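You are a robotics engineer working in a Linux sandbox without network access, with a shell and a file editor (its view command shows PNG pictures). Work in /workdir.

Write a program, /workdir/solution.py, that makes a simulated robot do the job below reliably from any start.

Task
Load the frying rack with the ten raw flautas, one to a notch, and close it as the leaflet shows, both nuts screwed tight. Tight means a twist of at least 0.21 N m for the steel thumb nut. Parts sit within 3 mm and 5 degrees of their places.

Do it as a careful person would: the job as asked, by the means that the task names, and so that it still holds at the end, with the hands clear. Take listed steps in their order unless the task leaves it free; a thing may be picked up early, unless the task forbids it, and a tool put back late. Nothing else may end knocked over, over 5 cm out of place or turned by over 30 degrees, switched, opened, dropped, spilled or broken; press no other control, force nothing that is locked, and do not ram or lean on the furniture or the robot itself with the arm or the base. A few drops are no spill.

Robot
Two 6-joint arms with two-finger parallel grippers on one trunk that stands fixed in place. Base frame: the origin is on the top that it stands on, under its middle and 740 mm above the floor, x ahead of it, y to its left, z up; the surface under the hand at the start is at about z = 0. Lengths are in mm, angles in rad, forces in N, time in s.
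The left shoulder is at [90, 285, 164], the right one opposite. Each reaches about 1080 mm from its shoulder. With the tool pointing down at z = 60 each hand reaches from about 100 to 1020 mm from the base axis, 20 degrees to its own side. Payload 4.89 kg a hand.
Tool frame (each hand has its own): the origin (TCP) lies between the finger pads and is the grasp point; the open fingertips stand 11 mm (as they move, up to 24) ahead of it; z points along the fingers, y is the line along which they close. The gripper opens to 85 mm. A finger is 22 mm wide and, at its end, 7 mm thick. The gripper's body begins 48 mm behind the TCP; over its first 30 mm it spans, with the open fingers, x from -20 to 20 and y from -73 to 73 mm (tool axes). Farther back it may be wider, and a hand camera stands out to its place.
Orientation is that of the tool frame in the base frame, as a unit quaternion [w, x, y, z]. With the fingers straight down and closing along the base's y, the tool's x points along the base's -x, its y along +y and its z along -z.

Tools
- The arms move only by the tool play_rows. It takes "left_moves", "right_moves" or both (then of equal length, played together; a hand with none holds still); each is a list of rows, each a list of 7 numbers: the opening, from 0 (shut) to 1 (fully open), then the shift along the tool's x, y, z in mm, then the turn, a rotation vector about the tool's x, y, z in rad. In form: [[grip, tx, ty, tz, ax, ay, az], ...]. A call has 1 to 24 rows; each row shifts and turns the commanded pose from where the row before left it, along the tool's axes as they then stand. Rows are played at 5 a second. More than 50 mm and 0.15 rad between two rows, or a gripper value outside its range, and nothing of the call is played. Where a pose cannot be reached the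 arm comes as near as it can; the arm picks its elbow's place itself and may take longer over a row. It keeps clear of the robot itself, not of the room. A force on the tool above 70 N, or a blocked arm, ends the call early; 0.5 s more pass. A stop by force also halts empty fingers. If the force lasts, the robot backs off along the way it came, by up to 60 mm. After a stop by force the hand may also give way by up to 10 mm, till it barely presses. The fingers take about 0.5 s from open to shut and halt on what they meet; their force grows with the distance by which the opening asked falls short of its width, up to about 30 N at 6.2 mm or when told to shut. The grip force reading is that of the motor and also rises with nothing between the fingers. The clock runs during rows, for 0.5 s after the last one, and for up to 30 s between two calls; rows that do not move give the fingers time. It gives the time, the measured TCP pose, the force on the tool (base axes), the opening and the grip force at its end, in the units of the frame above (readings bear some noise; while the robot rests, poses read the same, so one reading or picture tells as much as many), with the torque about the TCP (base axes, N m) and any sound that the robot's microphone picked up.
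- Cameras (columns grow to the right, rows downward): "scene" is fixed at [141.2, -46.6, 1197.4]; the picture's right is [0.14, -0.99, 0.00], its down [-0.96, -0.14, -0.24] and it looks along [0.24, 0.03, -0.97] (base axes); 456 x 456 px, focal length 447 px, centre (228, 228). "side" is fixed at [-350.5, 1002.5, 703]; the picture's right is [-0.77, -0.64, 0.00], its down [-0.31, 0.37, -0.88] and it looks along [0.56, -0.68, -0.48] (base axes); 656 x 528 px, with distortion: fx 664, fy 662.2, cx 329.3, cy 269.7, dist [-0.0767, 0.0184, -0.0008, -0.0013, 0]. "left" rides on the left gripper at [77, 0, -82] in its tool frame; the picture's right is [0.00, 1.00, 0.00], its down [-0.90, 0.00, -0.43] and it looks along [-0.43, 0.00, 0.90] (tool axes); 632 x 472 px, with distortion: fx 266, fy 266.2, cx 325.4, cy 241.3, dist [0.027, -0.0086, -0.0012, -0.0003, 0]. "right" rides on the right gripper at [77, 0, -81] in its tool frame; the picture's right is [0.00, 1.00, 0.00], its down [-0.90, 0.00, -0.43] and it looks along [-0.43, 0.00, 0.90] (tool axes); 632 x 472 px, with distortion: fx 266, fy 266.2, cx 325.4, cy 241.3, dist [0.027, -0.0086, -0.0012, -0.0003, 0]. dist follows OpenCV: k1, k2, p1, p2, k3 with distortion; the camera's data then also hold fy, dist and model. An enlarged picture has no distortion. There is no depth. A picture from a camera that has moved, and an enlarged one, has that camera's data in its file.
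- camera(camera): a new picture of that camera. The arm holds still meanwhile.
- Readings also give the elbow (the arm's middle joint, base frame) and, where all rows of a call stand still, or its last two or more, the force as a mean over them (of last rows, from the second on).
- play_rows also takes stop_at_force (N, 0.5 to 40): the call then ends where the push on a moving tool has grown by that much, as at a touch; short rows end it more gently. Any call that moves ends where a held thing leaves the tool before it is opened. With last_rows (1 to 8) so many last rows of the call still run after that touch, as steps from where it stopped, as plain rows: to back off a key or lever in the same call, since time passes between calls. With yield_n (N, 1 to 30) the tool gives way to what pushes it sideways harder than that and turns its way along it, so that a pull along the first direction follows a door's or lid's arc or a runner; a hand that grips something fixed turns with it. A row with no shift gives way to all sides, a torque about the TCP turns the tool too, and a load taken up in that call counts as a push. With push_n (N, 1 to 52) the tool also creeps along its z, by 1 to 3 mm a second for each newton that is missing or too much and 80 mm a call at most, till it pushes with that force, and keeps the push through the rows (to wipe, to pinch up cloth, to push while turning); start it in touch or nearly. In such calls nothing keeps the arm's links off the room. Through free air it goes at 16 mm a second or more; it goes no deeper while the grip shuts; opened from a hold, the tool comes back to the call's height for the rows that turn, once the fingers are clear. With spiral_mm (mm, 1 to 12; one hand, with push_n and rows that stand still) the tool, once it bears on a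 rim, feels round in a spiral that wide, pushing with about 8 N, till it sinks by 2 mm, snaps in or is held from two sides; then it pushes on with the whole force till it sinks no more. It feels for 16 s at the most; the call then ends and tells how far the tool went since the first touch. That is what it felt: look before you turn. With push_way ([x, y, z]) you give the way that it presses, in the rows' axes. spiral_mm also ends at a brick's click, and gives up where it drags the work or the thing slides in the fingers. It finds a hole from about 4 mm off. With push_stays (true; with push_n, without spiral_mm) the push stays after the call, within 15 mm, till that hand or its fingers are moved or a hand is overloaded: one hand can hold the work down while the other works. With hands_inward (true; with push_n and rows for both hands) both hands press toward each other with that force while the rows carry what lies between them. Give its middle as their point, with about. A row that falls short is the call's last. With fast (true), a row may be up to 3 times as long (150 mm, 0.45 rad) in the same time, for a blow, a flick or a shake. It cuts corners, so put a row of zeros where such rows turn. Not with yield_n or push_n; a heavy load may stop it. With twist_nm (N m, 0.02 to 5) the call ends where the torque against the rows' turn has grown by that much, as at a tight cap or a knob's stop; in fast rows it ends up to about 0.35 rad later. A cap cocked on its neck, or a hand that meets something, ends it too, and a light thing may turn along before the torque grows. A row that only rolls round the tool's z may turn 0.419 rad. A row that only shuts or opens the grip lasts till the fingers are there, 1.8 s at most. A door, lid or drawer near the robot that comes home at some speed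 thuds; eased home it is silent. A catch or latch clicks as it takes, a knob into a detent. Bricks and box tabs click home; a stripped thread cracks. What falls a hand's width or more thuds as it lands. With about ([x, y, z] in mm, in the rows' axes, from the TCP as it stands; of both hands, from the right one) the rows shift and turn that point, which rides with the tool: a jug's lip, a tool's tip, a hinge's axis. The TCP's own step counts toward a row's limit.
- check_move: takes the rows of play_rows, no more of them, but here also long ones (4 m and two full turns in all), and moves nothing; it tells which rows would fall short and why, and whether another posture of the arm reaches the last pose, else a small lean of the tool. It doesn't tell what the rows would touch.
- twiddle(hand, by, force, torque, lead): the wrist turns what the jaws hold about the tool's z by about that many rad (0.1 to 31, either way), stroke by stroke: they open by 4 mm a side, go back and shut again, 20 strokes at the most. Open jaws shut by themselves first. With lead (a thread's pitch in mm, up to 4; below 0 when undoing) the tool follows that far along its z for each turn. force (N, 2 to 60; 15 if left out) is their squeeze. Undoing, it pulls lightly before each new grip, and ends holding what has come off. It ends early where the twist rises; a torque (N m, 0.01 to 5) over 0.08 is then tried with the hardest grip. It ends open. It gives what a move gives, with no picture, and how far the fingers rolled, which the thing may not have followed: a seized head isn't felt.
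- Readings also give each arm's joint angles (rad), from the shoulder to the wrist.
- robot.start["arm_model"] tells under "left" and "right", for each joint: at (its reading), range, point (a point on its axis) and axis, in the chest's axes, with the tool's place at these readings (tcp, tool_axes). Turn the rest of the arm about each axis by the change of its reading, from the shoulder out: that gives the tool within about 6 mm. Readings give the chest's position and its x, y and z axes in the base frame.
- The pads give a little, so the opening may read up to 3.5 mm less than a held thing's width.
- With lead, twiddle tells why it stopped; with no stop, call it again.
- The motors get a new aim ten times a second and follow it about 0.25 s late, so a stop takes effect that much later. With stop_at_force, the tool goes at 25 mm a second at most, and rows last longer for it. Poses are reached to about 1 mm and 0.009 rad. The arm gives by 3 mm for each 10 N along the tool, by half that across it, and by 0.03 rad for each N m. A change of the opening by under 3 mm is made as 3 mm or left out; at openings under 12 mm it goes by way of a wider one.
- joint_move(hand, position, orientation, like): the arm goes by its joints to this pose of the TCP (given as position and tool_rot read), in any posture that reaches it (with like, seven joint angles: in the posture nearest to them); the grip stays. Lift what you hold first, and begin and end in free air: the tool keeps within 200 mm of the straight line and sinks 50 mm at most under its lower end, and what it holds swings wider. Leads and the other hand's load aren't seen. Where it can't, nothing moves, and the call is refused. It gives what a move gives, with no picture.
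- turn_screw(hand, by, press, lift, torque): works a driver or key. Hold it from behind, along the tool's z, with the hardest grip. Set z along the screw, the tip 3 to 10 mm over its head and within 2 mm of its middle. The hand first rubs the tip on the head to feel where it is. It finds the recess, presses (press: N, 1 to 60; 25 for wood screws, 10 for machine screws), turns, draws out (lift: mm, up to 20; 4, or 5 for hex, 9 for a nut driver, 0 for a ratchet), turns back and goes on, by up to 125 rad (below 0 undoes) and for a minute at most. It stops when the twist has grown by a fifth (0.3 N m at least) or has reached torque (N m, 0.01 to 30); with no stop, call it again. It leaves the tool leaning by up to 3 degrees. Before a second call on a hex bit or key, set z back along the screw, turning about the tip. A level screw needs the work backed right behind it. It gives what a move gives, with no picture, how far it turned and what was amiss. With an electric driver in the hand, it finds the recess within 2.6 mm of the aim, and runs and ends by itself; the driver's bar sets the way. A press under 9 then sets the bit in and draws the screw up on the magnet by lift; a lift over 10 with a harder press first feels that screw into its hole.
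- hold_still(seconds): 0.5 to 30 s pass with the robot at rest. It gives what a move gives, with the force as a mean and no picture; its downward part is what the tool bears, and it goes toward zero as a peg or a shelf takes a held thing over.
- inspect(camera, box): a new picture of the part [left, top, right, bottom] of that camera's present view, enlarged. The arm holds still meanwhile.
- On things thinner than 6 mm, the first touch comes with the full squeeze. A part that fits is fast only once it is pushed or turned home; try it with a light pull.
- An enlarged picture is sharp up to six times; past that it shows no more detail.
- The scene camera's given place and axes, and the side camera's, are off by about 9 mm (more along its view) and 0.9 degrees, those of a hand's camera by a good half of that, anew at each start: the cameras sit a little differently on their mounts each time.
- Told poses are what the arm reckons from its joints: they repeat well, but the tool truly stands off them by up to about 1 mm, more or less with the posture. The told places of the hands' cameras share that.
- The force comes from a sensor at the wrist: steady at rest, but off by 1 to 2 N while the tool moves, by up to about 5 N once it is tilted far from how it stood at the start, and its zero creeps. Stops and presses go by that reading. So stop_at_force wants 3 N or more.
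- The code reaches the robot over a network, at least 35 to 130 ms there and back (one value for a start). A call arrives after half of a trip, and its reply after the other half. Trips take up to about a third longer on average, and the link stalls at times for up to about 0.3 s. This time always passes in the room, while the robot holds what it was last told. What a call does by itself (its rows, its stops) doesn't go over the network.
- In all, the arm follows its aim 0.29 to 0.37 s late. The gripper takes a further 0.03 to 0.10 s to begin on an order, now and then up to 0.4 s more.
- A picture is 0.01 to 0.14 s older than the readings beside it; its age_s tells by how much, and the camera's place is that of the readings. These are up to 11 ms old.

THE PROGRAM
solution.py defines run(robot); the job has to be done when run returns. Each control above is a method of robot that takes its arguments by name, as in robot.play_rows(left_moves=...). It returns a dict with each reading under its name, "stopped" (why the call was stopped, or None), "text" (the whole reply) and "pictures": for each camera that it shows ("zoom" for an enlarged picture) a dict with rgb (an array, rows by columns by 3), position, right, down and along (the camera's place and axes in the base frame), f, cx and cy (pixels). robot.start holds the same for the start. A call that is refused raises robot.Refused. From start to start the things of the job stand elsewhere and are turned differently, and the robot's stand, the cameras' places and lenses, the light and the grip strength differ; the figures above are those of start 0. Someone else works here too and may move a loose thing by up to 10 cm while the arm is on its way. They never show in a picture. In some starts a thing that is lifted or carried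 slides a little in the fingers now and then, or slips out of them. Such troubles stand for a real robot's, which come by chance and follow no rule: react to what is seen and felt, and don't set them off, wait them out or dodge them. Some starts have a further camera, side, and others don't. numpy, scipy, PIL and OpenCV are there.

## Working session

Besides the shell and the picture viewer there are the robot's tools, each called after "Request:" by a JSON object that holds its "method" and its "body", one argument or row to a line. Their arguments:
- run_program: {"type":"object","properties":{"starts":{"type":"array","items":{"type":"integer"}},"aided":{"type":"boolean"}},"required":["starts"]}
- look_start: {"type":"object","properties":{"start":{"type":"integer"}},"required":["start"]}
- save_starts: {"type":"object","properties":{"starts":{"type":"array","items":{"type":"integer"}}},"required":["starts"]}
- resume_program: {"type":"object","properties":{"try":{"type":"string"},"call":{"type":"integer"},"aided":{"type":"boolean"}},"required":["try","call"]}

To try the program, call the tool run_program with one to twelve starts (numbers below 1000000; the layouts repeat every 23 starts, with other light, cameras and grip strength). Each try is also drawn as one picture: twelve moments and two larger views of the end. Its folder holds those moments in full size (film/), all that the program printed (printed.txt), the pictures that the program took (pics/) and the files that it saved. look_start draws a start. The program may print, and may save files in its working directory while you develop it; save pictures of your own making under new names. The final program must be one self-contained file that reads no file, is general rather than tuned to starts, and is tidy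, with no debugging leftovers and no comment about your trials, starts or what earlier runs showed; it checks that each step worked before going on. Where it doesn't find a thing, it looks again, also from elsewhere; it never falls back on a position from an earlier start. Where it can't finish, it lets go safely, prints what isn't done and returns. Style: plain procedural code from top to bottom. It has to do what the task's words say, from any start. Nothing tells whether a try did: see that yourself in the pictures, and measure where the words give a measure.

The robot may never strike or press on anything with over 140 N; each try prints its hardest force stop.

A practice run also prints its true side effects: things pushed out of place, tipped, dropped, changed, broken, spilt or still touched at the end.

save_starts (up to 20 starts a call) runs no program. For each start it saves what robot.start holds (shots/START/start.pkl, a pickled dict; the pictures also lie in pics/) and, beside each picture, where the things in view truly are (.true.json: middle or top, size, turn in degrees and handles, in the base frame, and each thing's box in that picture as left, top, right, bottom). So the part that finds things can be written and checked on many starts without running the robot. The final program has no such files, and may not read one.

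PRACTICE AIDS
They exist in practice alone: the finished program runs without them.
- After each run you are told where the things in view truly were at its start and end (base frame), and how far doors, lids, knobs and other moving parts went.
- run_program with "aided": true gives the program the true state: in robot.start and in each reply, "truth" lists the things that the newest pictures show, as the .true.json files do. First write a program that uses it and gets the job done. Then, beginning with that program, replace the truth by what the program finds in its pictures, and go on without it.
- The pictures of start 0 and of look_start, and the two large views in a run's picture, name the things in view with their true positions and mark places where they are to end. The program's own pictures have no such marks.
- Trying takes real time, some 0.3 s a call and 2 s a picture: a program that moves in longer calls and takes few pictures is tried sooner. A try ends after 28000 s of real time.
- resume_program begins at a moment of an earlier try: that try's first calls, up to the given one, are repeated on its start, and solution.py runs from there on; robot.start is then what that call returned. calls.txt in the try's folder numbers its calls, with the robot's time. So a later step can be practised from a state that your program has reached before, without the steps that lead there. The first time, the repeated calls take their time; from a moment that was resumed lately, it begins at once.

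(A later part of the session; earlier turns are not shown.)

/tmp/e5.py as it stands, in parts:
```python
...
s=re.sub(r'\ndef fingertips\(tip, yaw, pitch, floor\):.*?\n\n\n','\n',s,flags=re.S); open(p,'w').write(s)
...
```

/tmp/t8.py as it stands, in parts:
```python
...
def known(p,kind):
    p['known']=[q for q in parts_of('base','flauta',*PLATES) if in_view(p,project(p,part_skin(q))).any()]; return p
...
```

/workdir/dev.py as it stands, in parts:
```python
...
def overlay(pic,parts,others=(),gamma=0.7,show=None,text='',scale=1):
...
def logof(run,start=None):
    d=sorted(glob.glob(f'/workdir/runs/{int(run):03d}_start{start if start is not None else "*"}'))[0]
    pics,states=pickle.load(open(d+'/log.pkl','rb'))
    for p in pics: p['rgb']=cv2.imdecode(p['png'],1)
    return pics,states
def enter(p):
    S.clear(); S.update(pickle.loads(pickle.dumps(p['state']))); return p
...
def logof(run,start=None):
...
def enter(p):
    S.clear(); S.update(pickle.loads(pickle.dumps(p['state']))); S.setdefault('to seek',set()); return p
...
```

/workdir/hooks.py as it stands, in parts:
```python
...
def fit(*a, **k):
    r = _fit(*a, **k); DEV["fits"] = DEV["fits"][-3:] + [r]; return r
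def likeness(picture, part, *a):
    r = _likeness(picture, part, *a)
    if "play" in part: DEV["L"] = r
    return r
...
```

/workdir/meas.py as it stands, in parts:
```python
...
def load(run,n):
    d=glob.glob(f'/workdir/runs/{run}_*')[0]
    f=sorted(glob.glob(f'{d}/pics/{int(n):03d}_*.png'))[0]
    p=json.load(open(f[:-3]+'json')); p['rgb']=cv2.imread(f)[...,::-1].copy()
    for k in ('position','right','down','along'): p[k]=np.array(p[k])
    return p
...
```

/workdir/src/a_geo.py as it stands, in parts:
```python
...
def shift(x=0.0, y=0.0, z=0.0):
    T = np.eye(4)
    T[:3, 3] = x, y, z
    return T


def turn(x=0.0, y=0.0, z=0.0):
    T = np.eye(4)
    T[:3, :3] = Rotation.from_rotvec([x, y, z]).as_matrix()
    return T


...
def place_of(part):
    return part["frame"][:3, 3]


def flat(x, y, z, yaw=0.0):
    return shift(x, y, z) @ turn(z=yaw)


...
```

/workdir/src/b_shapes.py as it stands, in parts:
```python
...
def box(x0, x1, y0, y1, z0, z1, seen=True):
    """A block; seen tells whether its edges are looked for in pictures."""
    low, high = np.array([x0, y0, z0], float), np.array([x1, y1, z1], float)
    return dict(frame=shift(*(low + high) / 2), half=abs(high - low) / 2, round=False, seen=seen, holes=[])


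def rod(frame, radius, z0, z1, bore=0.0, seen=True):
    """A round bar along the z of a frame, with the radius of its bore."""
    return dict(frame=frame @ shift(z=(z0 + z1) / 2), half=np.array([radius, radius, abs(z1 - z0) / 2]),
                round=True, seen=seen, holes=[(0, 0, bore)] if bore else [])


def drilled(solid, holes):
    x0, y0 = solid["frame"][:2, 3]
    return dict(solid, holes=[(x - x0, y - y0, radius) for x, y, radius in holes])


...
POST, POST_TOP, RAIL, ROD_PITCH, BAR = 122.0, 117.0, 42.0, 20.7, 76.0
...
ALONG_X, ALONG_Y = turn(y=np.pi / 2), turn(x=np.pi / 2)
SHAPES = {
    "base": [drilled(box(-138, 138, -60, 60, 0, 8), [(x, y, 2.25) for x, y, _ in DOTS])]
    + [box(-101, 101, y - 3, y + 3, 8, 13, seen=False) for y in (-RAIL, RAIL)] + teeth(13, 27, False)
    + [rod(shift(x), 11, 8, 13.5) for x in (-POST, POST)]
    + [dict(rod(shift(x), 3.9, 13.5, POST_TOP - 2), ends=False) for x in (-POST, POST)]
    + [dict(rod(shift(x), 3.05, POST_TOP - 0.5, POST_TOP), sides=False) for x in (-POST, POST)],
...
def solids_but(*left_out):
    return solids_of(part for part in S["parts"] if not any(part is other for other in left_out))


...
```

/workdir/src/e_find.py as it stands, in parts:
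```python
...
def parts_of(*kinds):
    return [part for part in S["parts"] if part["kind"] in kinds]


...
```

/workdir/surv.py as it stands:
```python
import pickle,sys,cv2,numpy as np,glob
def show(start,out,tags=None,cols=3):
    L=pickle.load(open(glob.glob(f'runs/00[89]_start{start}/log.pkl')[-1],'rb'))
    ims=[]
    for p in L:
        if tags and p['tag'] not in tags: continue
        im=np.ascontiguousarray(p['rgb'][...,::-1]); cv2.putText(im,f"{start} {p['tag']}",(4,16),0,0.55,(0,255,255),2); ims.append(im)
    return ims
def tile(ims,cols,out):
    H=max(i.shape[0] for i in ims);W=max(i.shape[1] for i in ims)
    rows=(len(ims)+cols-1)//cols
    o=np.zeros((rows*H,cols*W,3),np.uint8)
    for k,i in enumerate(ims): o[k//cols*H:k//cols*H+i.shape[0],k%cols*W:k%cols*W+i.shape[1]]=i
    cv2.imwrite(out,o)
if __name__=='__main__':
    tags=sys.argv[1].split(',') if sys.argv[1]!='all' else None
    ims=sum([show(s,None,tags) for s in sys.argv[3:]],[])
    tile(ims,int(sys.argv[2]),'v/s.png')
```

```bash
cd /workdir; cat dev.py; echo ------; cat /tmp/t8.py; echo ------; cat /tmp/t9.py; echo -----; cat hooks.py stress.py res.py; cat /tmp/mB.py; cat lg.sh br.sh; ls runs
```

```text
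"""offline helpers: exec the modules, load pictures, draw overlays"""
import glob,pickle,sys,time
for f in sorted(glob.glob('/workdir/src/[a-y]_*.py')): exec(compile(open(f).read(),f,'exec'))
from surv import tile
np.set_printoptions(precision=2,suppress=True,linewidth=170)
def raw(p,c=np.zeros(6)):
    T=np.eye(4); T[:3,:3]=Rotation.from_matrix(np.stack([p['right'],p['down'],p['along']],1)).as_matrix(); T[:3,3]=p['position']
    return (dict(rgb=p['rgb'],frame=T@shift(*c[:3])@turn(*c[3:]),f=p['f'],centre=np.array([p['cx'],p['cy']])-0.5,hands=[],tag=p.get('tag')))
def survey_pics(start):
    return {p['tag']:p for p in pickle.load(open(sorted(glob.glob(f'/workdir/runs/00[89]_start{start}/log.pkl'))[-1],'rb'))}
def overlay(pic,parts,others=(),gamma=0.7,show=None,text='',scale=1):
    im=np.ascontiguousarray((255*(pic['rgb'][...,::-1]/255.)**gamma).astype(np.uint8))
    if scale!=1: im=cv2.resize(im,None,fx=scale,fy=scale,interpolation=cv2.INTER_CUBIC)
    P=lambda q: tuple(int(round(v)) for v in (q+0.5)*scale-0.5)
    if show:
        for q in edges(pic,dict(parts[0],kind=show) if parts else dict(kind=show,frame=shift(*centre_of(pic))))['pixels']: u,v=P(q); im[min(v,im.shape[0]-1),min(u,im.shape[1]-1)]=(255,255,0)
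    for part in parts:
        pts,w=seen_outline(pic,part,others)
        if not len(pts): continue
        m=match(pic,part,pts,w)[1]; ok=abs(m)<1.7*leeway(pic,part)
        for q,o in zip(project(pic,pts),ok): cv2.circle(im,P(q),1,(0,255,0) if o else (255,0,255),-1)
        cv2.putText(im,f"{part['kind'][:3]} {likeness(pic,part,others):.2f}",P(project(pic,part['frame'][:3,3])+[12,-12]),0,0.45,(0,255,255),1)
    cv2.putText(im,text,(4,16),0,0.55,(0,255,255),2)
    return im
def pose(part):
    F=part['frame']; return f"{part['kind']} {F[:3,3].round(1)} yaw {np.degrees(heading(F)):.1f} z-axis {F[:3,2].round(2)} like {part.get('likeness',0):.2f}"
def calibrated(s,run='010'):
    r,LOG=pickle.load(open(f'/workdir/runs/{run}_start{s}/log.pkl','rb')); cal=pickle.load(open(f'/workdir/v/cal{s}.pkl','rb'))
    out=[]
    for p in LOG:
        x=cal[p['hand']]; out.append(dict(p,frame=p['tool']@CAMERA@shift(*x[:3])@turn(*x[3:6])))
    return dict(r,frame=flat(*cal['right'][6:10])),out
def centre_of(p,z=0): return on_level(p,np.array([315.5,235.5]),z)
def logof(run,start=None):
    d=sorted(glob.glob(f'/workdir/runs/{int(run):03d}_start{start if start is not None else "*"}'))[0]
    pics,states=pickle.load(open(d+'/log.pkl','rb'))
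    for p in pics: p['rgb']=cv2.imdecode(p['png'],1)
    return pics,states
def enter(p):
    S.clear(); S.update(pickle.loads(pickle.dumps(p['state']))); return p
def ortho(p,F,u0,u1,v0,v1,res,grid=10,gamma=0.8):
    """rectify onto the x-y plane of frame F (x to the right, y up)"""
    X,Y=np.meshgrid(np.arange(u0,u1,res),np.arange(v1,v0,-res))
    uv=project(p,apply(F,np.stack([X,Y,0*X],-1).reshape(-1,3))).reshape(*X.shape,2).astype(np.float32)
    im=cv2.remap(np.ascontiguousarray((255*(p['rgb'][...,::-1]/255.)**gamma).astype(np.uint8)),uv[...,0],uv[...,1],cv2.INTER_CUBIC)
    for x in np.arange(np.ceil(u0/grid)*grid,u1,grid):
        for y in np.arange(np.ceil(v0/grid)*grid,v1,grid): cv2.circle(im,(int(round((x-u0)/res)),int(round((v1-y)/res))),1,(0,255,0),-1)
        if round(x/grid)%2==0: cv2.putText(im,'%d'%x,(int((x-u0)/res)-8,12),0,0.4,(0,255,255),1)
    for y in np.arange(np.ceil(v0/grid)*grid,v1,grid):
        if round(y/grid)%2==0: cv2.putText(im,'%d'%y,(0,int((v1-y)/res)+4),0,0.4,(0,255,255),1)
    return im
class Lazy:
    """the pictures of a try, loaded one at a time"""
    def __init__(self,d): self.d=d; self.n=len(glob.glob(d+'/[0-9]*.pkl'))
    def __len__(self): return self.n
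    def __getitem__(self,i):
        if isinstance(i,slice): return (self[k] for k in range(*i.indices(self.n)))
        if i>=self.n: raise IndexError
        p=pickle.load(open(f'{self.d}/{i%self.n}.pkl','rb')); p['rgb']=cv2.imdecode(p.pop('png'),1); return p
def logof(run,start=None):
    import os
    d=sorted(glob.glob(f'/workdir/runs/{int(run):03d}_start{start if start is not None else "*"}'))[0]
    c='/tmp/cache/'+d.split('/')[-1]
    if not os.path.exists(c+'/states.pkl'):
        os.makedirs(c,exist_ok=True); pics,states=pickle.load(open(d+'/log.pkl','rb'))
        for i,p in enumerate(pics): pickle.dump(p,open(f'{c}/{i}.pkl','wb'))
        pickle.dump(states,open(c+'/states.pkl','wb')); del pics
    return Lazy(c),pickle.load(open(c+'/states.pkl','rb'))
def enter(p):
    S.clear(); S.update(pickle.loads(pickle.dumps(p['state']))); S.setdefault('to seek',set()); return p
def add_board(x,y,yaw): S['parts'].append(dict(kind='board',frame=flat(x,y,0,np.radians(yaw))))
------
exec(open('/workdir/dev.py').read())
def known(p,kind):
    p['known']=[q for q in parts_of('base','flauta',*PLATES) if in_view(p,project(p,part_skin(q))).any()]; return p
def options(part,n=4):
    out=[]
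    for (cost,tips,width),tight in itertools.product(grips(part),(False,True)):
        grip=raised(tips,2.2+11*abs(tips[2,0]))@shift(z=-fingertip(width))
        out.append((cost+effort(grip)+5*tight,grip,width+(5.5 if tight else SPARE[part['kind']])))
    t=time.time()
    for c,g,op in itertools.islice(best_first(out,lambda o:way_in([o[1]],o[2],obstacles(part))),n):
        print('     cost %.1f room %.1f op %.1f'%(c,way_in([g],op,obstacles(part)),op),lean_and_yaw(g)[0],apply(inverse(part['frame']),(g@shift(z=fingertip(WIDTH[part['kind']])))[:3,3]),'%.1fs'%(time.time()-t))
def case(run,start,a,views,kind,level,n=3):
    pics,_=logof(run,start); p=known(enter(pics[a]),kind); S.setdefault('homes',[])
    t=time.time(); spot=centre_of(p)*[1,1,0]
    f=candidates(p,kind,spot,level,True); print('==',run,start,a,kind,'%.1fs'%(time.time()-t),len(f))
    d=[]
    for q in f:
        if has_room(q) and not among(q,d): d.append(q)
    for q in d[:n]:
        t=time.time(); l=fitted_askew(q,[p],3); print('  ',pose(q),'\n       ->',pose(l),'%.1fs'%(time.time()-t))
    best=None
    for v in views:
        t=time.time(); V=known(pics[v],kind); b=fitted_askew(d[0],[p,V],6); print('   view',v,pose(b),b['askew'],[round(likeness(x,b,covers(kind)),2) for x in (p,V)],has_room(b),'%.1fs'%(time.time()-t)); best=best or b
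    S['parts'].append(best); options(best)
    return best,pics
if __name__=='__main__':
    case(28,164,61,[62],'tier',20)
    case(28,165,122,[123],'grid',20)
    case(28,166,132,[133,134],'handle',8)
    case(28,167,65,[67,68],'tier',20)
------
exec(open('/tmp/t8.py').read().split("if __name__")[0])
pics,_=logof(28,166); P=[known(enter(pics[k]),'handle') for k in (133,134,135)]
F=flat(479,-245,19,np.radians(90.2))
tile([ortho(p,F,-150,150,-20,100,0.2,grid=5 if 0 else 10) for p in P],1,'v/s.png')
for y in (-246,-245,-244,-243):
    q=dict(kind='handle',frame=flat(479,y,8+12.7,np.radians(-89.8))@turn(x=1.618),askew=True)
    q=fit(q,P,[1,0.3,1,0.01,0.01,0.005]); print(pose(q),[round(likeness(p,q),2) for p in P])
-----
# ======== development hooks (not part of the final program)
import base64, pickle, time, traceback, zlib
np.set_printoptions(precision=2, suppress=True, linewidth=200)
DEV = dict(calls=0, pics=[], states={}, depth=0, log=open("log.txt", "w"), t0=time.time())
def say(*a):
    print("[%d t=%.0f w=%.0f]" % (DEV["calls"], S.get("reading", {}).get("t", 0), time.time() - DEV["t0"]), "  " * DEV["depth"], *a, file=DEV["log"], flush=True)
def brief(v):
    if isinstance(v, dict) and "kind" in v:
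        F = v["frame"]
        return "%s%s yaw%.1f z%s L%.2f" % (v["kind"], F[:3, 3].round(1), np.degrees(heading(F)), F[:3, 2].round(3), v.get("likeness", 0))
    if isinstance(v, dict) and "rgb" in v: return "pic%s" % v.get("n")
    if isinstance(v, np.ndarray) and v.shape == (4, 4):
        lean, yaw = lean_and_yaw(v)
        return "T%s yaw%.2f lean%s" % (v[:3, 3].round(1), yaw, lean[:2].round(3)) if v[2, 2] < 0 else "F%s" % v[:3, 3].round(1)
    if isinstance(v, (list, tuple)): return "[" + ", ".join(brief(x) for x in v[:3]) + ("..%d" % len(v) if len(v) > 3 else "") + "]"
    if callable(v): return "fn"
    if isinstance(v, (float, np.floating)): return "%.2f" % v
    return str(v)[:60]
def logged(name, after=None, enter=True):
    inner = globals()[name]
    def wrapper(*a, **k):
        if enter: say(name, *map(brief, a))
        DEV["depth"] += 1
        try:
            r = inner(*a, **k)
        except Exception as e:
            DEV["depth"] -= 1; say(name, "raised", type(e).__name__, e); raise
        DEV["depth"] -= 1
        if after: say(name, "->", after(r, *a))
        return r
    globals()[name] = wrapper
def snapshot():
    return pickle.loads(pickle.dumps({k: v for k, v in S.items() if k not in ("robot", "reading", "lens")}))
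_call, _shoot, _fill, _run, _fit, _likeness = call, shoot, work_on, run, fit, likeness
DEV["fits"] = []
def fit(*a, **k):
    r = _fit(*a, **k); DEV["fits"] = DEV["fits"][-3:] + [r]; return r
def likeness(picture, part, *a):
    r = _likeness(picture, part, *a)
    if "play" in part: DEV["L"] = r
    return r
def call(name, **k):
    DEV["calls"] += 1
    if DEV["calls"] > DEV.get("limit", 1600): raise RuntimeError("call limit")
    r = _call(name, **k)
    if name in ("twiddle",) or "spiral_mm" in k or "push_n" in k: say(name, {a: b for a, b in k.items() if "moves" not in a and a != "hand"}, {a: b for a, b in r.items() if not a.startswith(("left_", "right_", "chest")) and a not in ("text", "t", "pictures")}, tool()[:3, 3], reading("force"), reading("wrist_torque"), reading("width"))
    elif r.get("stopped"): "changed by as much" in r["stopped"] or say("STOP", r["stopped"][:200], tool()[:3, 3], reading("force"))
    for key in r:
        if "fall short" in key and DEV.get("verbose"): say(r[key][-170:])
        if "sound" in key or "hear" in key: say("SOUND", key, r[key])
    return r
def shoot(*a):
    p = _shoot(*a); p["n"] = len(DEV["pics"])
    DEV["pics"].append(dict({k: p[k] for k in ("tool", "frame", "f", "centre", "hands", "n")}, png=cv2.imencode(".png", p["rgb"])[1], state=snapshot(), call=DEV["calls"], width=float(reading("width"))))
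    return p
def work_on(kind, seat, *a):
    DEV["states"][DEV["calls"]] = snapshot(); say("==== FILL", kind, seat[:3, 3])
    _fill(kind, seat, *a)
state = lambda r, *a: "%s at %s F%s M%s w%.1f g%.1f" % (r, tool()[:3, 3].round(1), reading("force"), reading("wrist_torque"), reading("width"), reading("grip_force"))
logged("find_rack", lambda r: brief(S["rack"]))
logged("calibrate", lambda r: "%s %s %s" % (S["mount"][S["hand"]][:3, 3], 1000 * rotvec(S["mount"][S["hand"]]), brief(S["rack"])))
logged("look_at", lambda r, *a: "%s %s" % (brief(r), a[0]), False)
logged("candidates", lambda r, p, k, s, l, *a: "%s %s: %s" % (k, l, " ".join("%s%.2f" % (place_of(q).round(), q["likeness"]) for q in sorted(r, key=lambda q: -q["likeness"])[:12])), False)
logged("choose_grip", lambda r, *a: S["hand"] + " " + brief(r), False)
_note = note
def note(part, *a):
    k = len(DEV["pics"]); r = _note(part, *a)
    if len(DEV["pics"]) > k: say("note", brief(part), "->", r, [brief(f) for f in DEV["fits"][-2:]])
    return r
logged("refit", lambda r, part, pics, s: "%s %s %s" % (r, brief(pics), brief(part)), False)
logged("follow_rack", lambda r, p, *s: "%s %s L%.2f" % (brief(p), brief(S["rack"])[:-19], DEV["L"]), False)
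logged("look_in_hand", lambda r, p: "%s %s %s rot%s kept %.2f slid %.2f %s" % (r, brief(p), S["held"]["in hand"][:3, 3], (1000 * S["held"]["in hand"][:3, 2]).round(), DEV["fits"][-2]["likeness"], DEV["fits"][-1]["likeness"], (inverse(tool()) @ DEV["fits"][-1]["frame"])[:3, 3]), False)
logged("choose_seat", lambda r, *a: brief(r), False)
logged("feel", lambda r, *a: "%s err%s" % (state(r), tool()[:3, 3] - a[0][:3, 3]), False)
logged("set_opening", lambda r, *a: "%s %s" % (a[0], state(r)), False)
logged("sits", lambda r, p, s: "%s %s L%.2f %s" % (r, p["kind"], s["likeness"], (inverse(p["frame"]) @ s["frame"])[:3, 3]), False)
logged("screw_on", lambda r, n: "rise %.1f stopped %s tight %s L%.2f" % (n["rise"], n["stopped"], n.get("tight"), DEV["fits"][-1]["likeness"]), False)
logged("slide_down", lambda r, seat, *a: "height %.1f" % height_over(seat), False)
_play = play
def play(frames, **k):
    r = _play(frames, **k)
    if len(frames) == 11 and not k and norm(frames[0][:3, 3] - frames[-1][:3, 3]) < 0.01: say("rub", state(r), tool()[:3, 3] - frames[-1][:3, 3])
    return r
logged("travel", lambda r, g: brief(g), False)
for _n in ("drag", "set_down", "back_off", "forget", "put_in"): logged(_n)
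def run(robot):
    try:
        main(robot) if "main" in globals() else _run(robot)
    except Exception:
        say(traceback.format_exc()); print(traceback.format_exc()[-600:])
    for part in S["parts"]: say("END", brief(part), "seated" if "seat" in part else "")
    DEV["states"][DEV["calls"]] = snapshot()
    pickle.dump((DEV["pics"], DEV["states"]), open("log.pkl", "wb"))
def resume(robot, packed):
    S.update(pickle.loads(zlib.decompress(base64.b64decode(packed))), robot=robot, reading=robot.start)
    S["lens"] = {h: dict(rgb=np.zeros((472, 632, 3)), f=266.0, cx=325.4, cy=241.3) for h in SIDE}
# dev only: lets parts fall on the way to the rack, to practise the recovery
def stress(robot, chance, steps, skip=(), low=0.4):
    global travel, screw_on, leaflet, search, move
    rng, _travel, _move, done = np.random.default_rng(int(robot.start["pictures"]["left"]["rgb"].sum())), travel, move, {}
    def drop(why):
        part = S["held"]
        say("DROP", brief(part), why)
        opening = S["opening"][S["hand"]]
        set_opening(part["width"] + 8); set_opening(opening); play([])
    def plan():
        key = len(steps_left())
        if key not in done:
            done[key] = ("low" if rng.random() < low else "way") if rng.random() < chance[S["held"]["kind"]] else None
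        return key
    def move(*stations):
        part = S["held"]
        if part and "bound for" not in part and len(stations) == 2 and norm(stations[0][:3, 3] - aim()[:3, 3] - [0, 0, 12]) < 0.1 and done[plan()] == "low":
            done[plan()] = None
            _move(stations[0], stations[0] @ shift(z=-33))
            drop("low")
        _move(*stations)
    def travel(goal):
        part = S["held"]
        if part and "bound for" in part and norm((S["rack"]["frame"] @ part["bound for"] - goal @ part["in hand"])[:2, 3]) < 1 and done[plan()] == "way":
            done[plan()] = None
            way = path(raised(aim(), goal[2, 3] - 15), shift(z=-15) @ goal, 10.0)
            share = rng.uniform(0.05, 1)
            _travel(way[int(share * len(way))])
            drop("share %.2f" % share)
        _travel(goal)
    def screw_on(nut):
        twiddle(3); nut["tight"] = True; move(over_seat(nut, nut["seat"], 70))
    _leaflet, _search = leaflet, search
    leaflet = lambda: [s for s in _leaflet()[:steps] if s[0] not in skip]
    search = lambda kinds, *a: None if kinds[0] in skip else _search(kinds, *a)
"""res.py run start call [main.py]: builds solution.py that resumes with the state saved at that call"""
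import sys,pickle,glob,base64,zlib,subprocess
run,start,call=sys.argv[1:4]
d=glob.glob(f'/workdir/runs/{int(run):03d}_start{start}')[0]
pics,states=pickle.load(open(d+'/log.pkl','rb'))
if call=='?': print({k:sum('seat' in p for p in v['parts']) for k,v in states.items()}); sys.exit()
st=states[int(call)]; st.setdefault('aim',{}); st.setdefault('to seek',set()); st.setdefault('homes',[]); st.setdefault('setbacks',0); st.setdefault('to confirm',[]); st.setdefault('rack is','known'); [p.setdefault('placings',1) for p in st['parts'] if 'seat' in p]; st.setdefault('floor',dict(left=0.2,right=0.9))
packed=base64.b64encode(zlib.compress(pickle.dumps(st))).decode()
body=open(sys.argv[4]).read() if len(sys.argv)>4 else '''def go():
    load_and_close(); stand_clear()
'''
open('/tmp/resume.py','w').write(body+f'\ndef main(robot):\n    resume(robot, "{packed}")\n    DEV["calls"] = {call}\n    go()\n')
subprocess.run(['python3','/workdir/build.py','hooks.py','/tmp/resume.py'],cwd='/workdir')
def main(robot):
    DEV["limit"] = 1200
    stress(robot, dict(flauta=0, spacer=0.6, nut=0.9, tier=1, grid=1, handle=1), 99, (), 0.45); _run(robot)
#!/bin/bash
# lg.sh run start [from to]
f=$(ls -d /workdir/runs/$(printf %03d $1)_start$2)/log.txt
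sed -E 's/ t=[0-9]+ w=[0-9]+\] +/] /; s/ +/ /g; s/\[ /[/g; s/ z\[0\. 0\. 1\.\]//g' $f | cut -c1-${W:-190} | sed -n "${3:-1},${4:-\$}p"
#!/bin/bash
# br.sh run start fromcall tocall
W=${W:-185} ./lg.sh $1 $2 | awk -v a=$3 -v b=$4 '{n=substr($1,2)+0} n>=a&&n<=b' | grep -vE "${X:-travel|sits -> True|follow_rack|look_at|back_off|put_in F|choose_seat}" | sed -E 's/ M\[[^]]*\]//; s/ err\[[^]]*\]//; s/ kept .*//'
003_start0
004_start0
005_start0
006_start0
007_start0
008_start100
008_start101
008_start102
008_start103
008_start92
008_start93
008_start94
008_start95
008_start96
008_start97
008_start98
008_start99
009_start104
009_start105
009_start106
009_start107
009_start108
009_start109
009_start110
009_start111
009_start112
009_start113
009_start114
010_start104
010_start106
010_start108
010_start109
011_start0
012_start0
013_start0
014_start0
015_start0
016_start0
017_start0
018_start0
019_start0
020_start116
020_start127
021_start115
021_start121
021_start128
021_start131
022_start121
023_start121
024_start106
024_start127
024_start128
024_start98
025_start144
025_start150
025_start151
025_start152
026_start139
026_start141
026_start147
026_start154
027_start160
027_start161
027_start162
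027_start163
028_start164
028_start165
028_start166
028_start167
```

```bash
cd /workdir; for s in 151 152 144; do ./lg.sh 25 $s | grep -n -iE "handle" | cut -c1-220 | head -24; echo; done
```

```text
19:[25] candidates -> handle 8: [494. -395. 7.]0.81 [494. -394. 7.]0.80 [373. -386. 16.]0.31
468:[441] ==== FILL handle [0. 0. 89.5]
471:[442] ==== FILL handle [0. 0. 89.5]
473:[444] choose_grip -> right [handle[494.1 -394.5 6.9] yaw90.1 L0.81, T[494.1 -394.5 92.9] yaw-1.57 lean[-0. -0.], 18]
475:[447] refit -> True [pic100] handle[493.5 -395.2 6.5] yaw90.2 L0.70
477:[449] refit -> True [pic100, pic101] handle[493.3 -395.2 6.9] yaw90.2 L0.57
496:[466] sits -> True handle L0.65 [-0.21 0.11 -0.71]
648:[612] END handle[321.7 -37.7 90.4] yaw-173.1 L0.57 seated

19:[26] candidates -> handle 8: [493. -245. 7.]0.71 [492. -234. 9.]0.33
660:[619] ==== FILL handle [0. 0. 89.5]
663:[620] ==== FILL handle [0. 0. 89.5]
665:[622] choose_grip -> right [handle[492.9 -245.2 6.8] yaw90.0 L0.71, T[492.9 -245.2 92.8] yaw1.57 lean[0. 0.], 18]
667:[624] refit -> True [pic147] handle[492.7 -245.1 7.2] yaw90.3 L0.63
669:[626] refit -> True [pic147, pic148] handle[492.8 -245.2 7.3] yaw90.2 L0.51
690:[645] sits -> True handle L0.55 [0.59 -0.32 0.21]
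825:[774] END handle[371.4 151.5 90.3] yaw4.8 L0.51 seated

19:[26] candidates -> handle 8: [493. -245. 7.]0.73 [371. -256. 10.]0.31 [372. -237. 12.]0.31 [371. -236. 11.]0.30
505:[481] ==== FILL handle [0. 0. 89.5]
508:[482] ==== FILL handle [0. 0. 89.5]
510:[484] choose_grip -> right [handle[492.6 -245. 7.1] yaw90.0 L0.73, T[492.6 -245. 93.1] yaw1.57 lean[0. -0.], 18]
512:[486] refit -> True [pic106] handle[492.2 -245.2 6.9] yaw90.2 L0.67
514:[488] refit -> True [pic106, pic107] handle[492.2 -245.1 7.2] yaw90.1 L0.54
533:[506] sits -> True handle L0.58 [0.32 -0.17 0.38]
652:[613] END handle[313.8 106.3 90.1] yaw-28.9 L0.54 seated
```

View /workdir/v/s.png

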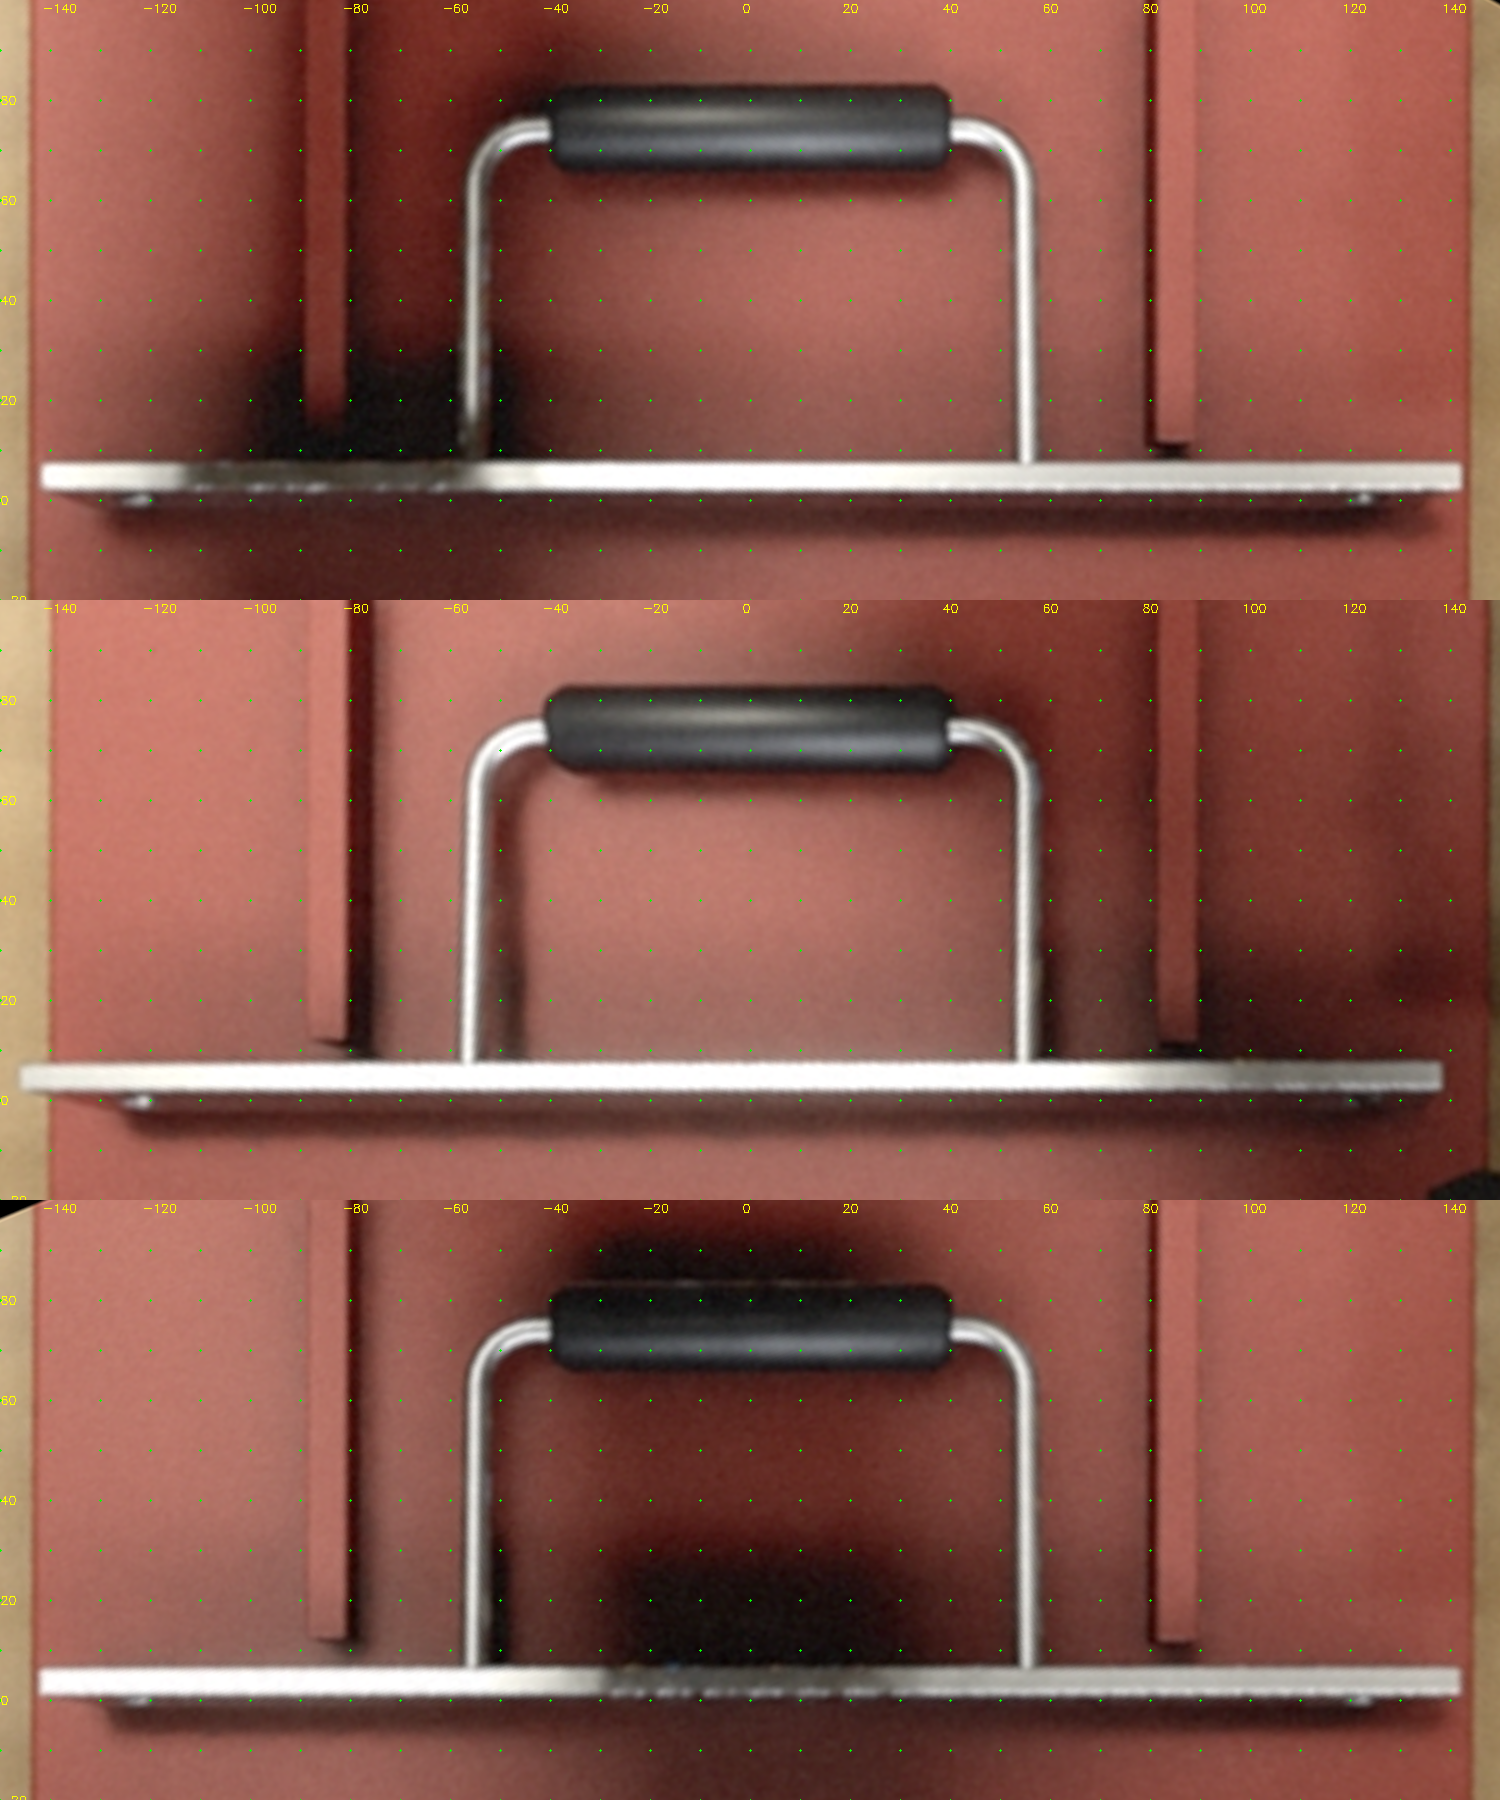

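```bash
cd /workdir; nproc; free -g | head -2; cat > /tmp/h1.py <<'E'
exec(open('/workdir/dev.py').read())
# collect pictures with the handle
import re
cases=[]
for run,start in [(25,151),(25,152),(25,144),(26,139),(26,141),(26,147),(26,154),(28,166)]:
    try: pics,_=logof(run,start)
    except Exception as e: print(run,start,e); continue
    txt=open(f'/workdir/runs/{run:03d}_start{start}/log.txt').read()
    for m in re.finditer(r'refit -> True \[pic(\d+), pic(\d+)\] handle',txt):
        a,b=int(m[1]),int(m[2])
        ps=[]
        for k in range(a,min(b+4,len(pics))):
            p=pics[k]; ps.append(p)
        cases.append((run,start,ps)); print(run,start,a,b,[ (q['state']['held'] or {}).get('kind') for q in ps])
pickle.dump(cases,open('/tmp/hcases.pkl','wb'))
E
python3 /tmp/h1.py
```

```text
2
               total        used        free      shared  buff/cache   available
Mem:               3           0           3           0           0           3
25 151 100 101 [None, None, 'handle', 'handle', None]
25 152 147 148 [None, None, 'handle', 'handle', None]
25 144 106 107 [None, None, 'handle', 'handle', None]
28 166 130 131 [None, None, None, None, None]
```

```bash
cd /workdir; cat > /tmp/h2.py <<'E'
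exec(open('/workdir/dev.py').read())
cases=pickle.load(open('/tmp/hcases.pkl','rb'))
ims=[]
for run,start,ps in cases[:3]:
    for i,p in enumerate(ps):
        enter(p); h=parts_of('handle')[0]
        h=fit(h,[p],[1,1,1,0.01,0.01,0.01],others=solids_but(h))
        if i in(0,1,2,4) : ims.append(overlay(p,[h],solids_but(parts_of('handle')[0]),text=f'{start} {i}'))
tile(ims,4,'v/s.png')
E
python3 /tmp/h2.py; python3 -c "
from PIL import Image; print(Image.open('/workdir/v/s.png').size)"
```

```text
(2528, 1416)
```

View /workdir/v/s.png

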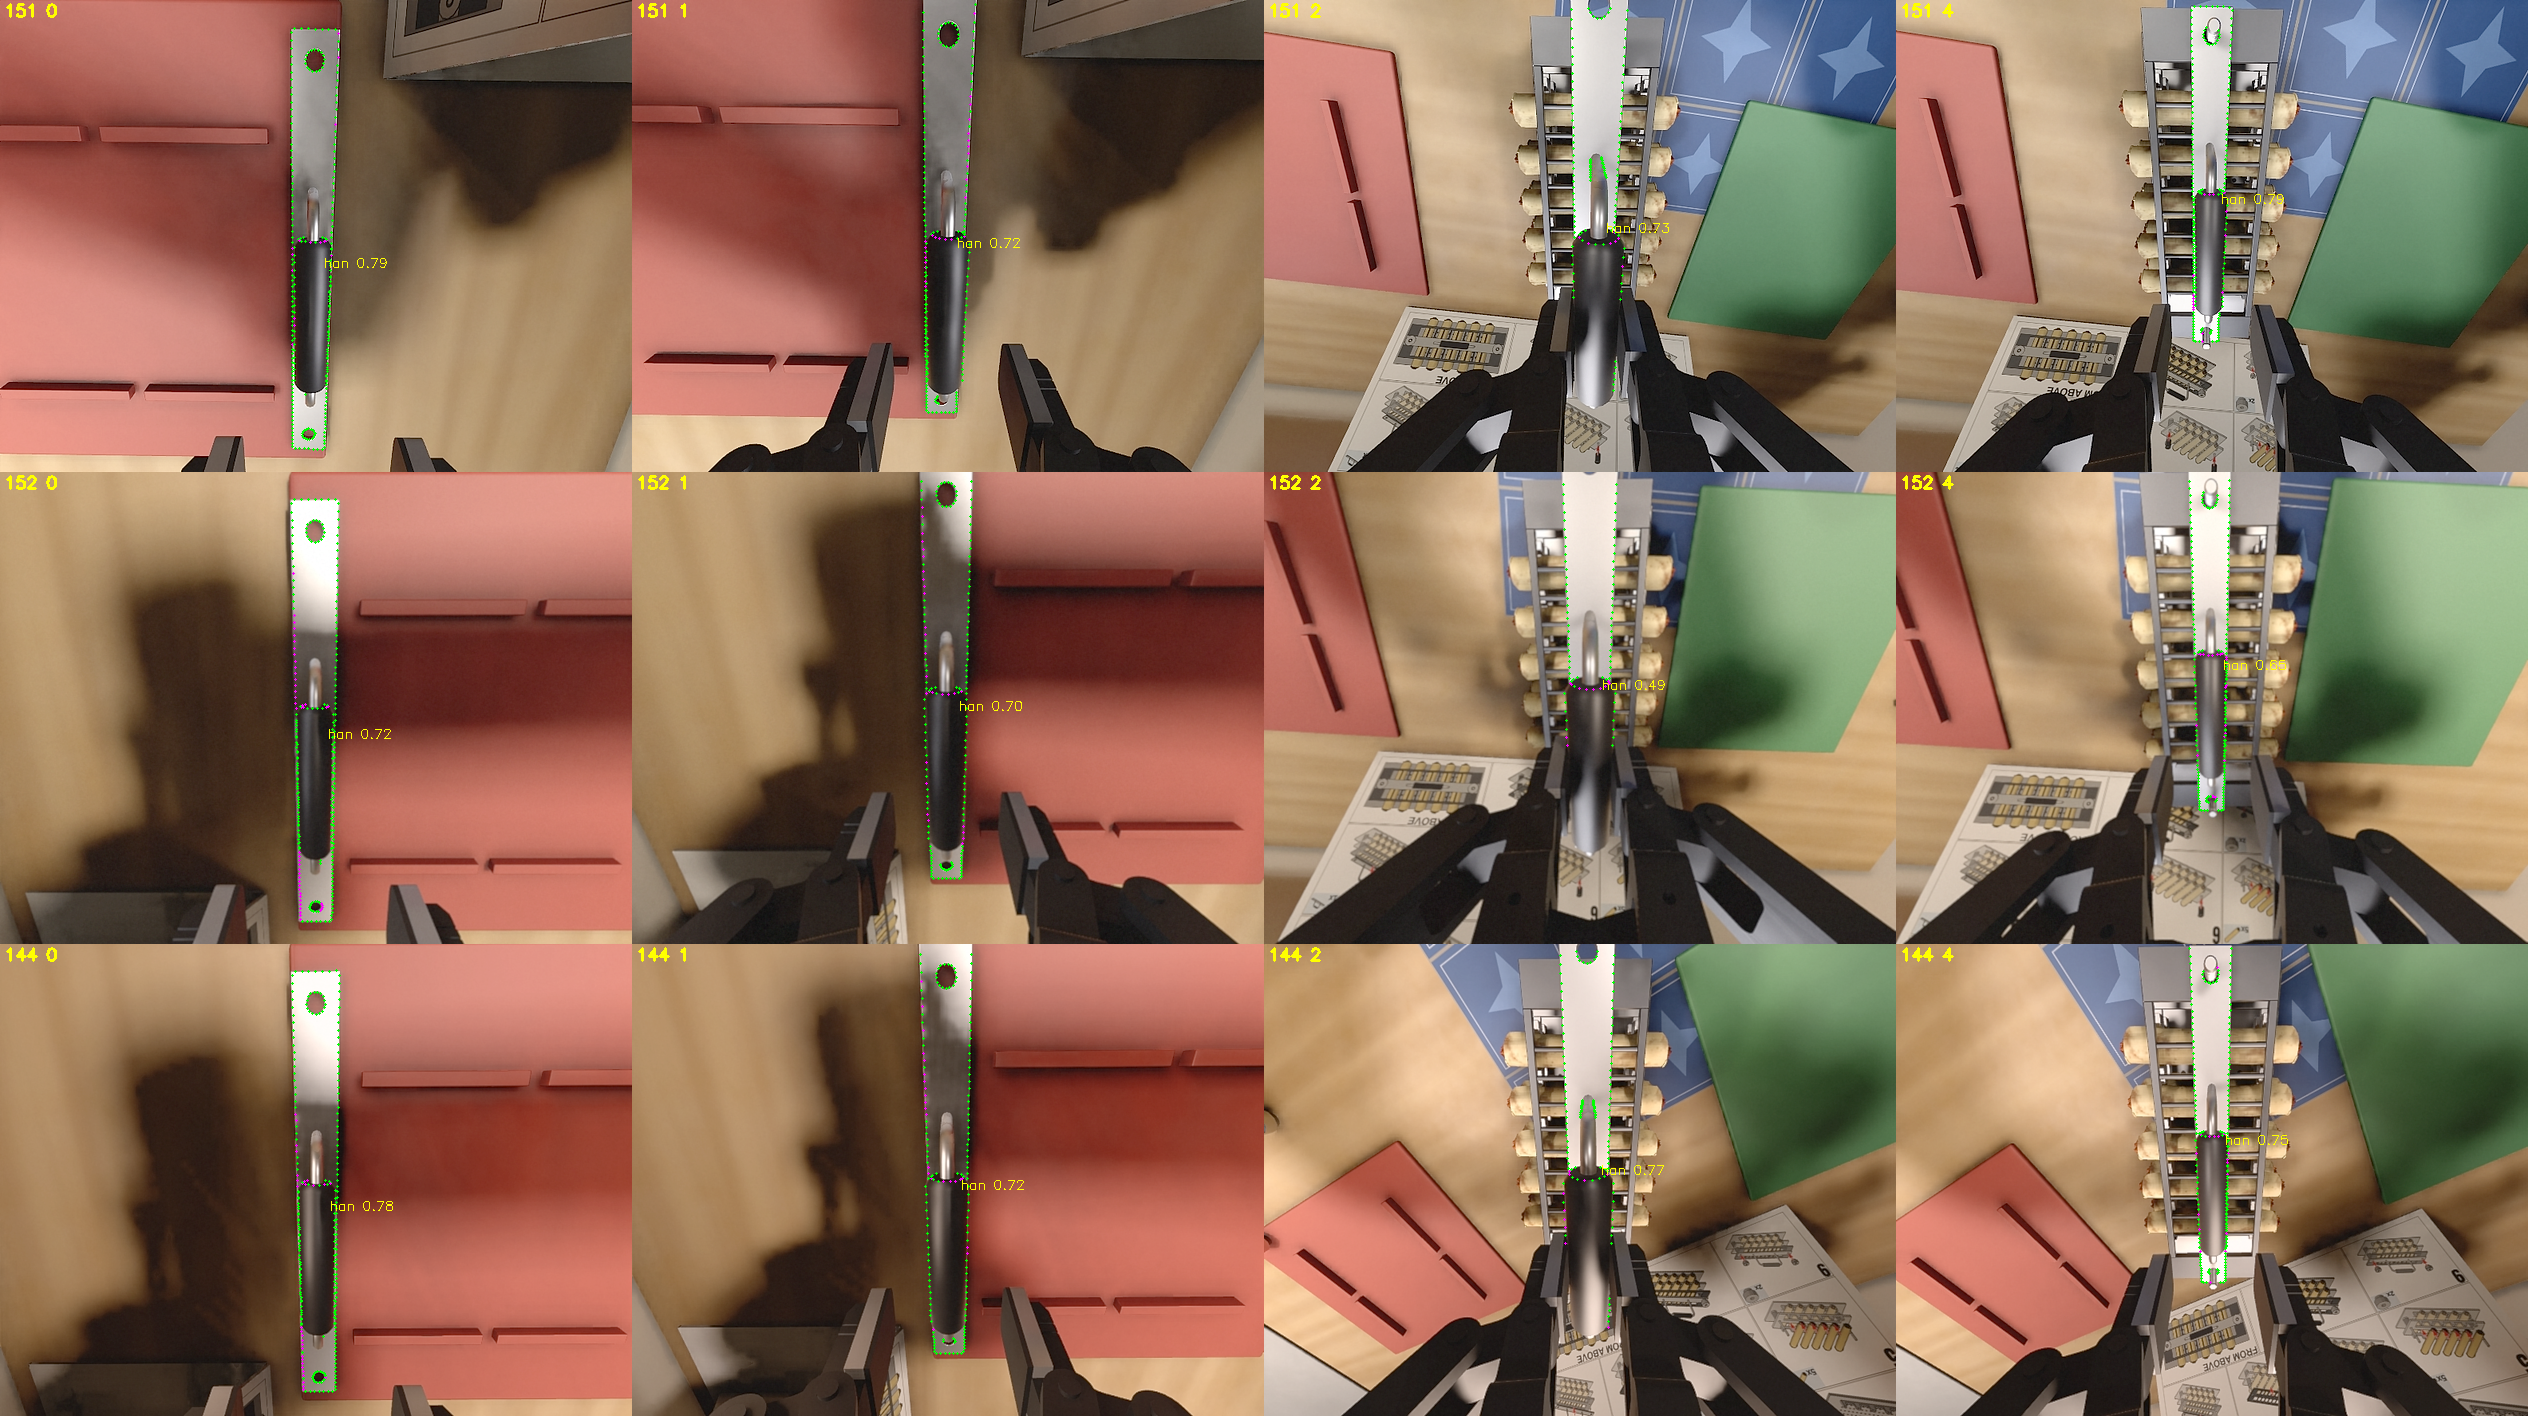

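```bash
cd /workdir; cat > /tmp/h3.py <<'E'
exec(open('/tmp/t8.py').read().split("if __name__")[0])
cases=pickle.load(open('/tmp/hcases.pkl','rb'))
def model(bar=76,rs=8.9,ls=38,re=6.7,le=40,ux=55.5,ur=2.4,uz=60,pl=136,pw=12.5,pt=5,hr=5,ring=True):
    return [drilled(box(-pl,pl,-pw,pw,0,pt),[(-POST,0,hr),(POST,0,hr)]),
     dict(rod(shift(z=bar)@ALONG_X,rs,-ls,ls),ends=not ring),
     dict(rod(shift(z=bar)@ALONG_X,re,-le,le,seen=ring),sides=False),
     rod(shift(z=bar)@ALONG_X,ur,-55,55,seen=False)]+[dict(rod(shift(x),ur,z0,z1,seen=z1<70),ends=False) for x in(-ux,ux) for z0,z1 in((5,uz),(uz,bar))]
U=[]
for run,start,ps in cases[:3]:
    for idx in ([0,1],[2],[3],[4]):
        enter(ps[idx[-1]]); h=parts_of('handle')[0]; U.append(([ps[i] for i in idx],dict(h),solids_but(h) if idx[0] not in(2,3) else []))
pics,_=logof(28,166); P=[known(enter(pics[k]),'handle') for k in (133,134,135)]
L=dict(kind='handle',frame=flat(479,-245,8+12.7,np.radians(-89.8))@turn(x=1.618),askew=True)
L=fit(L,P,[2,0.5,2,0.01,0.01,0.01])
def score(**k):
    SHAPES['handle']=model(**k)
    u=[fit(h,ps,[1,1,1,0.005,0.005,0.005],others=o) for ps,h,o in U]
    l=fit(L,P,[1,1,1,0.01,0.01,0.005]); ll=[likeness(p,l) for p in P]
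    uu=np.array([x['likeness'] for x in u]).reshape(3,4).mean(0)
    print(k,uu,np.array(ll),place_of(l),'z %.1f'%np.mean([place_of(x)[2] for x in u[::4]]),flush=True); return uu.mean()+np.mean(ll)
for k in [dict(ur=3,ux=55),{},dict(ur=2),dict(ur=2.7),dict(bar=75),dict(bar=77),dict(bar=74),dict(rs=8.5),dict(rs=9.2),dict(ring=False,ls=39.5),dict(ring=False,ls=38.5),dict(re=8,ls=39),dict(re=7.5),dict(pt=4.5),dict(pt=6),dict(pw=12),dict(pw=13),dict(pl=137),dict(pl=135),dict(ux=55),dict(ux=56),dict(hr=4.6),dict(hr=5.4)]: score(**k)
E
python3 /tmp/h3.py
```

```text
{'ur': 3, 'ux': 55} [0.7  0.59 0.53 0.73] [0.55 0.52 0.57] [ 477.83 -245.08   11.77] z 7.3
{} [0.65 0.56 0.55 0.68] [0.58 0.57 0.58] [ 477.87 -245.32   12.06] z 7.3
{'ur': 2} [0.65 0.55 0.51 0.69] [0.59 0.53 0.6 ] [ 478.03 -245.3    13.11] z 7.3
{'ur': 2.7} [0.69 0.61 0.57 0.72] [0.56 0.57 0.55] [ 477.8  -245.28   11.54] z 7.3
{'bar': 75} [0.66 0.58 0.53 0.69] [0.56 0.52 0.59] [ 477.79 -245.24   13.04] z 7.5
{'bar': 77} [0.66 0.55 0.54 0.67] [0.58 0.58 0.55] [ 478.04 -245.36   11.76] z 7.2
{'bar': 74} [0.66 0.59 0.52 0.7 ] [0.52 0.5  0.53] [ 477.83 -245.19   14.86] z 7.6
{'rs': 8.5} [0.67 0.57 0.52 0.68] [0.58 0.56 0.57] [ 477.86 -245.31   12.25] z 7.4
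{'rs': 9.2} [0.64 0.53 0.53 0.67] [0.58 0.57 0.59] [ 477.87 -245.33   11.94] z 7.4
{'ring': False, 'ls': 39.5} [0.54 0.38 0.39 0.57] [0.55 0.52 0.56] [ 477.88 -245.3    12.18] z 6.4
{'ring': False, 'ls': 38.5} [0.61 0.41 0.42 0.62] [0.54 0.53 0.53] [ 477.87 -245.32   12.09] z 6.9
{'re': 8, 'ls': 39} [0.63 0.44 0.42 0.64] [0.59 0.56 0.58] [ 477.87 -245.32   12.06] z 7.4
{'re': 7.5} [0.65 0.47 0.42 0.67] [0.58 0.57 0.58] [ 477.87 -245.32   12.05] z 7.4
{'pt': 4.5} [0.65 0.56 0.54 0.69] [0.56 0.55 0.58] [ 477.67 -245.33   11.98] z 7.7
{'pt': 6} [0.66 0.56 0.55 0.67] [0.61 0.58 0.56] [ 478.13 -245.34   11.57] z 6.6
{'pw': 12} [0.59 0.46 0.47 0.6 ] [0.58 0.57 0.58] [ 477.87 -245.32   12.22] z 7.4
{'pw': 13} [0.7  0.59 0.59 0.72] [0.58 0.58 0.58] [ 477.88 -245.32   11.92] z 7.1
{'pl': 137} [0.6  0.56 0.56 0.62] [0.58 0.57 0.58] [ 477.89 -245.32   12.14] z 7.0
{'pl': 135} [0.65 0.56 0.54 0.68] [0.58 0.57 0.58] [ 477.87 -245.34   12.02] z 8.1
{'ux': 55} [0.65 0.55 0.55 0.68] [0.54 0.59 0.56] [ 478.02 -245.17   13.04] z 7.3
{'ux': 56} [0.65 0.56 0.54 0.68] [0.54 0.54 0.54] [ 478.08 -246.08   13.45] z 7.3
{'hr': 4.6} [0.61 0.52 0.55 0.69] [0.58 0.57 0.58] [ 477.89 -245.31   12.14] z 7.3
{'hr': 5.4} [0.59 0.56 0.54 0.67] [0.58 0.57 0.58] [ 477.87 -245.32   12.04] z 7.1
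```

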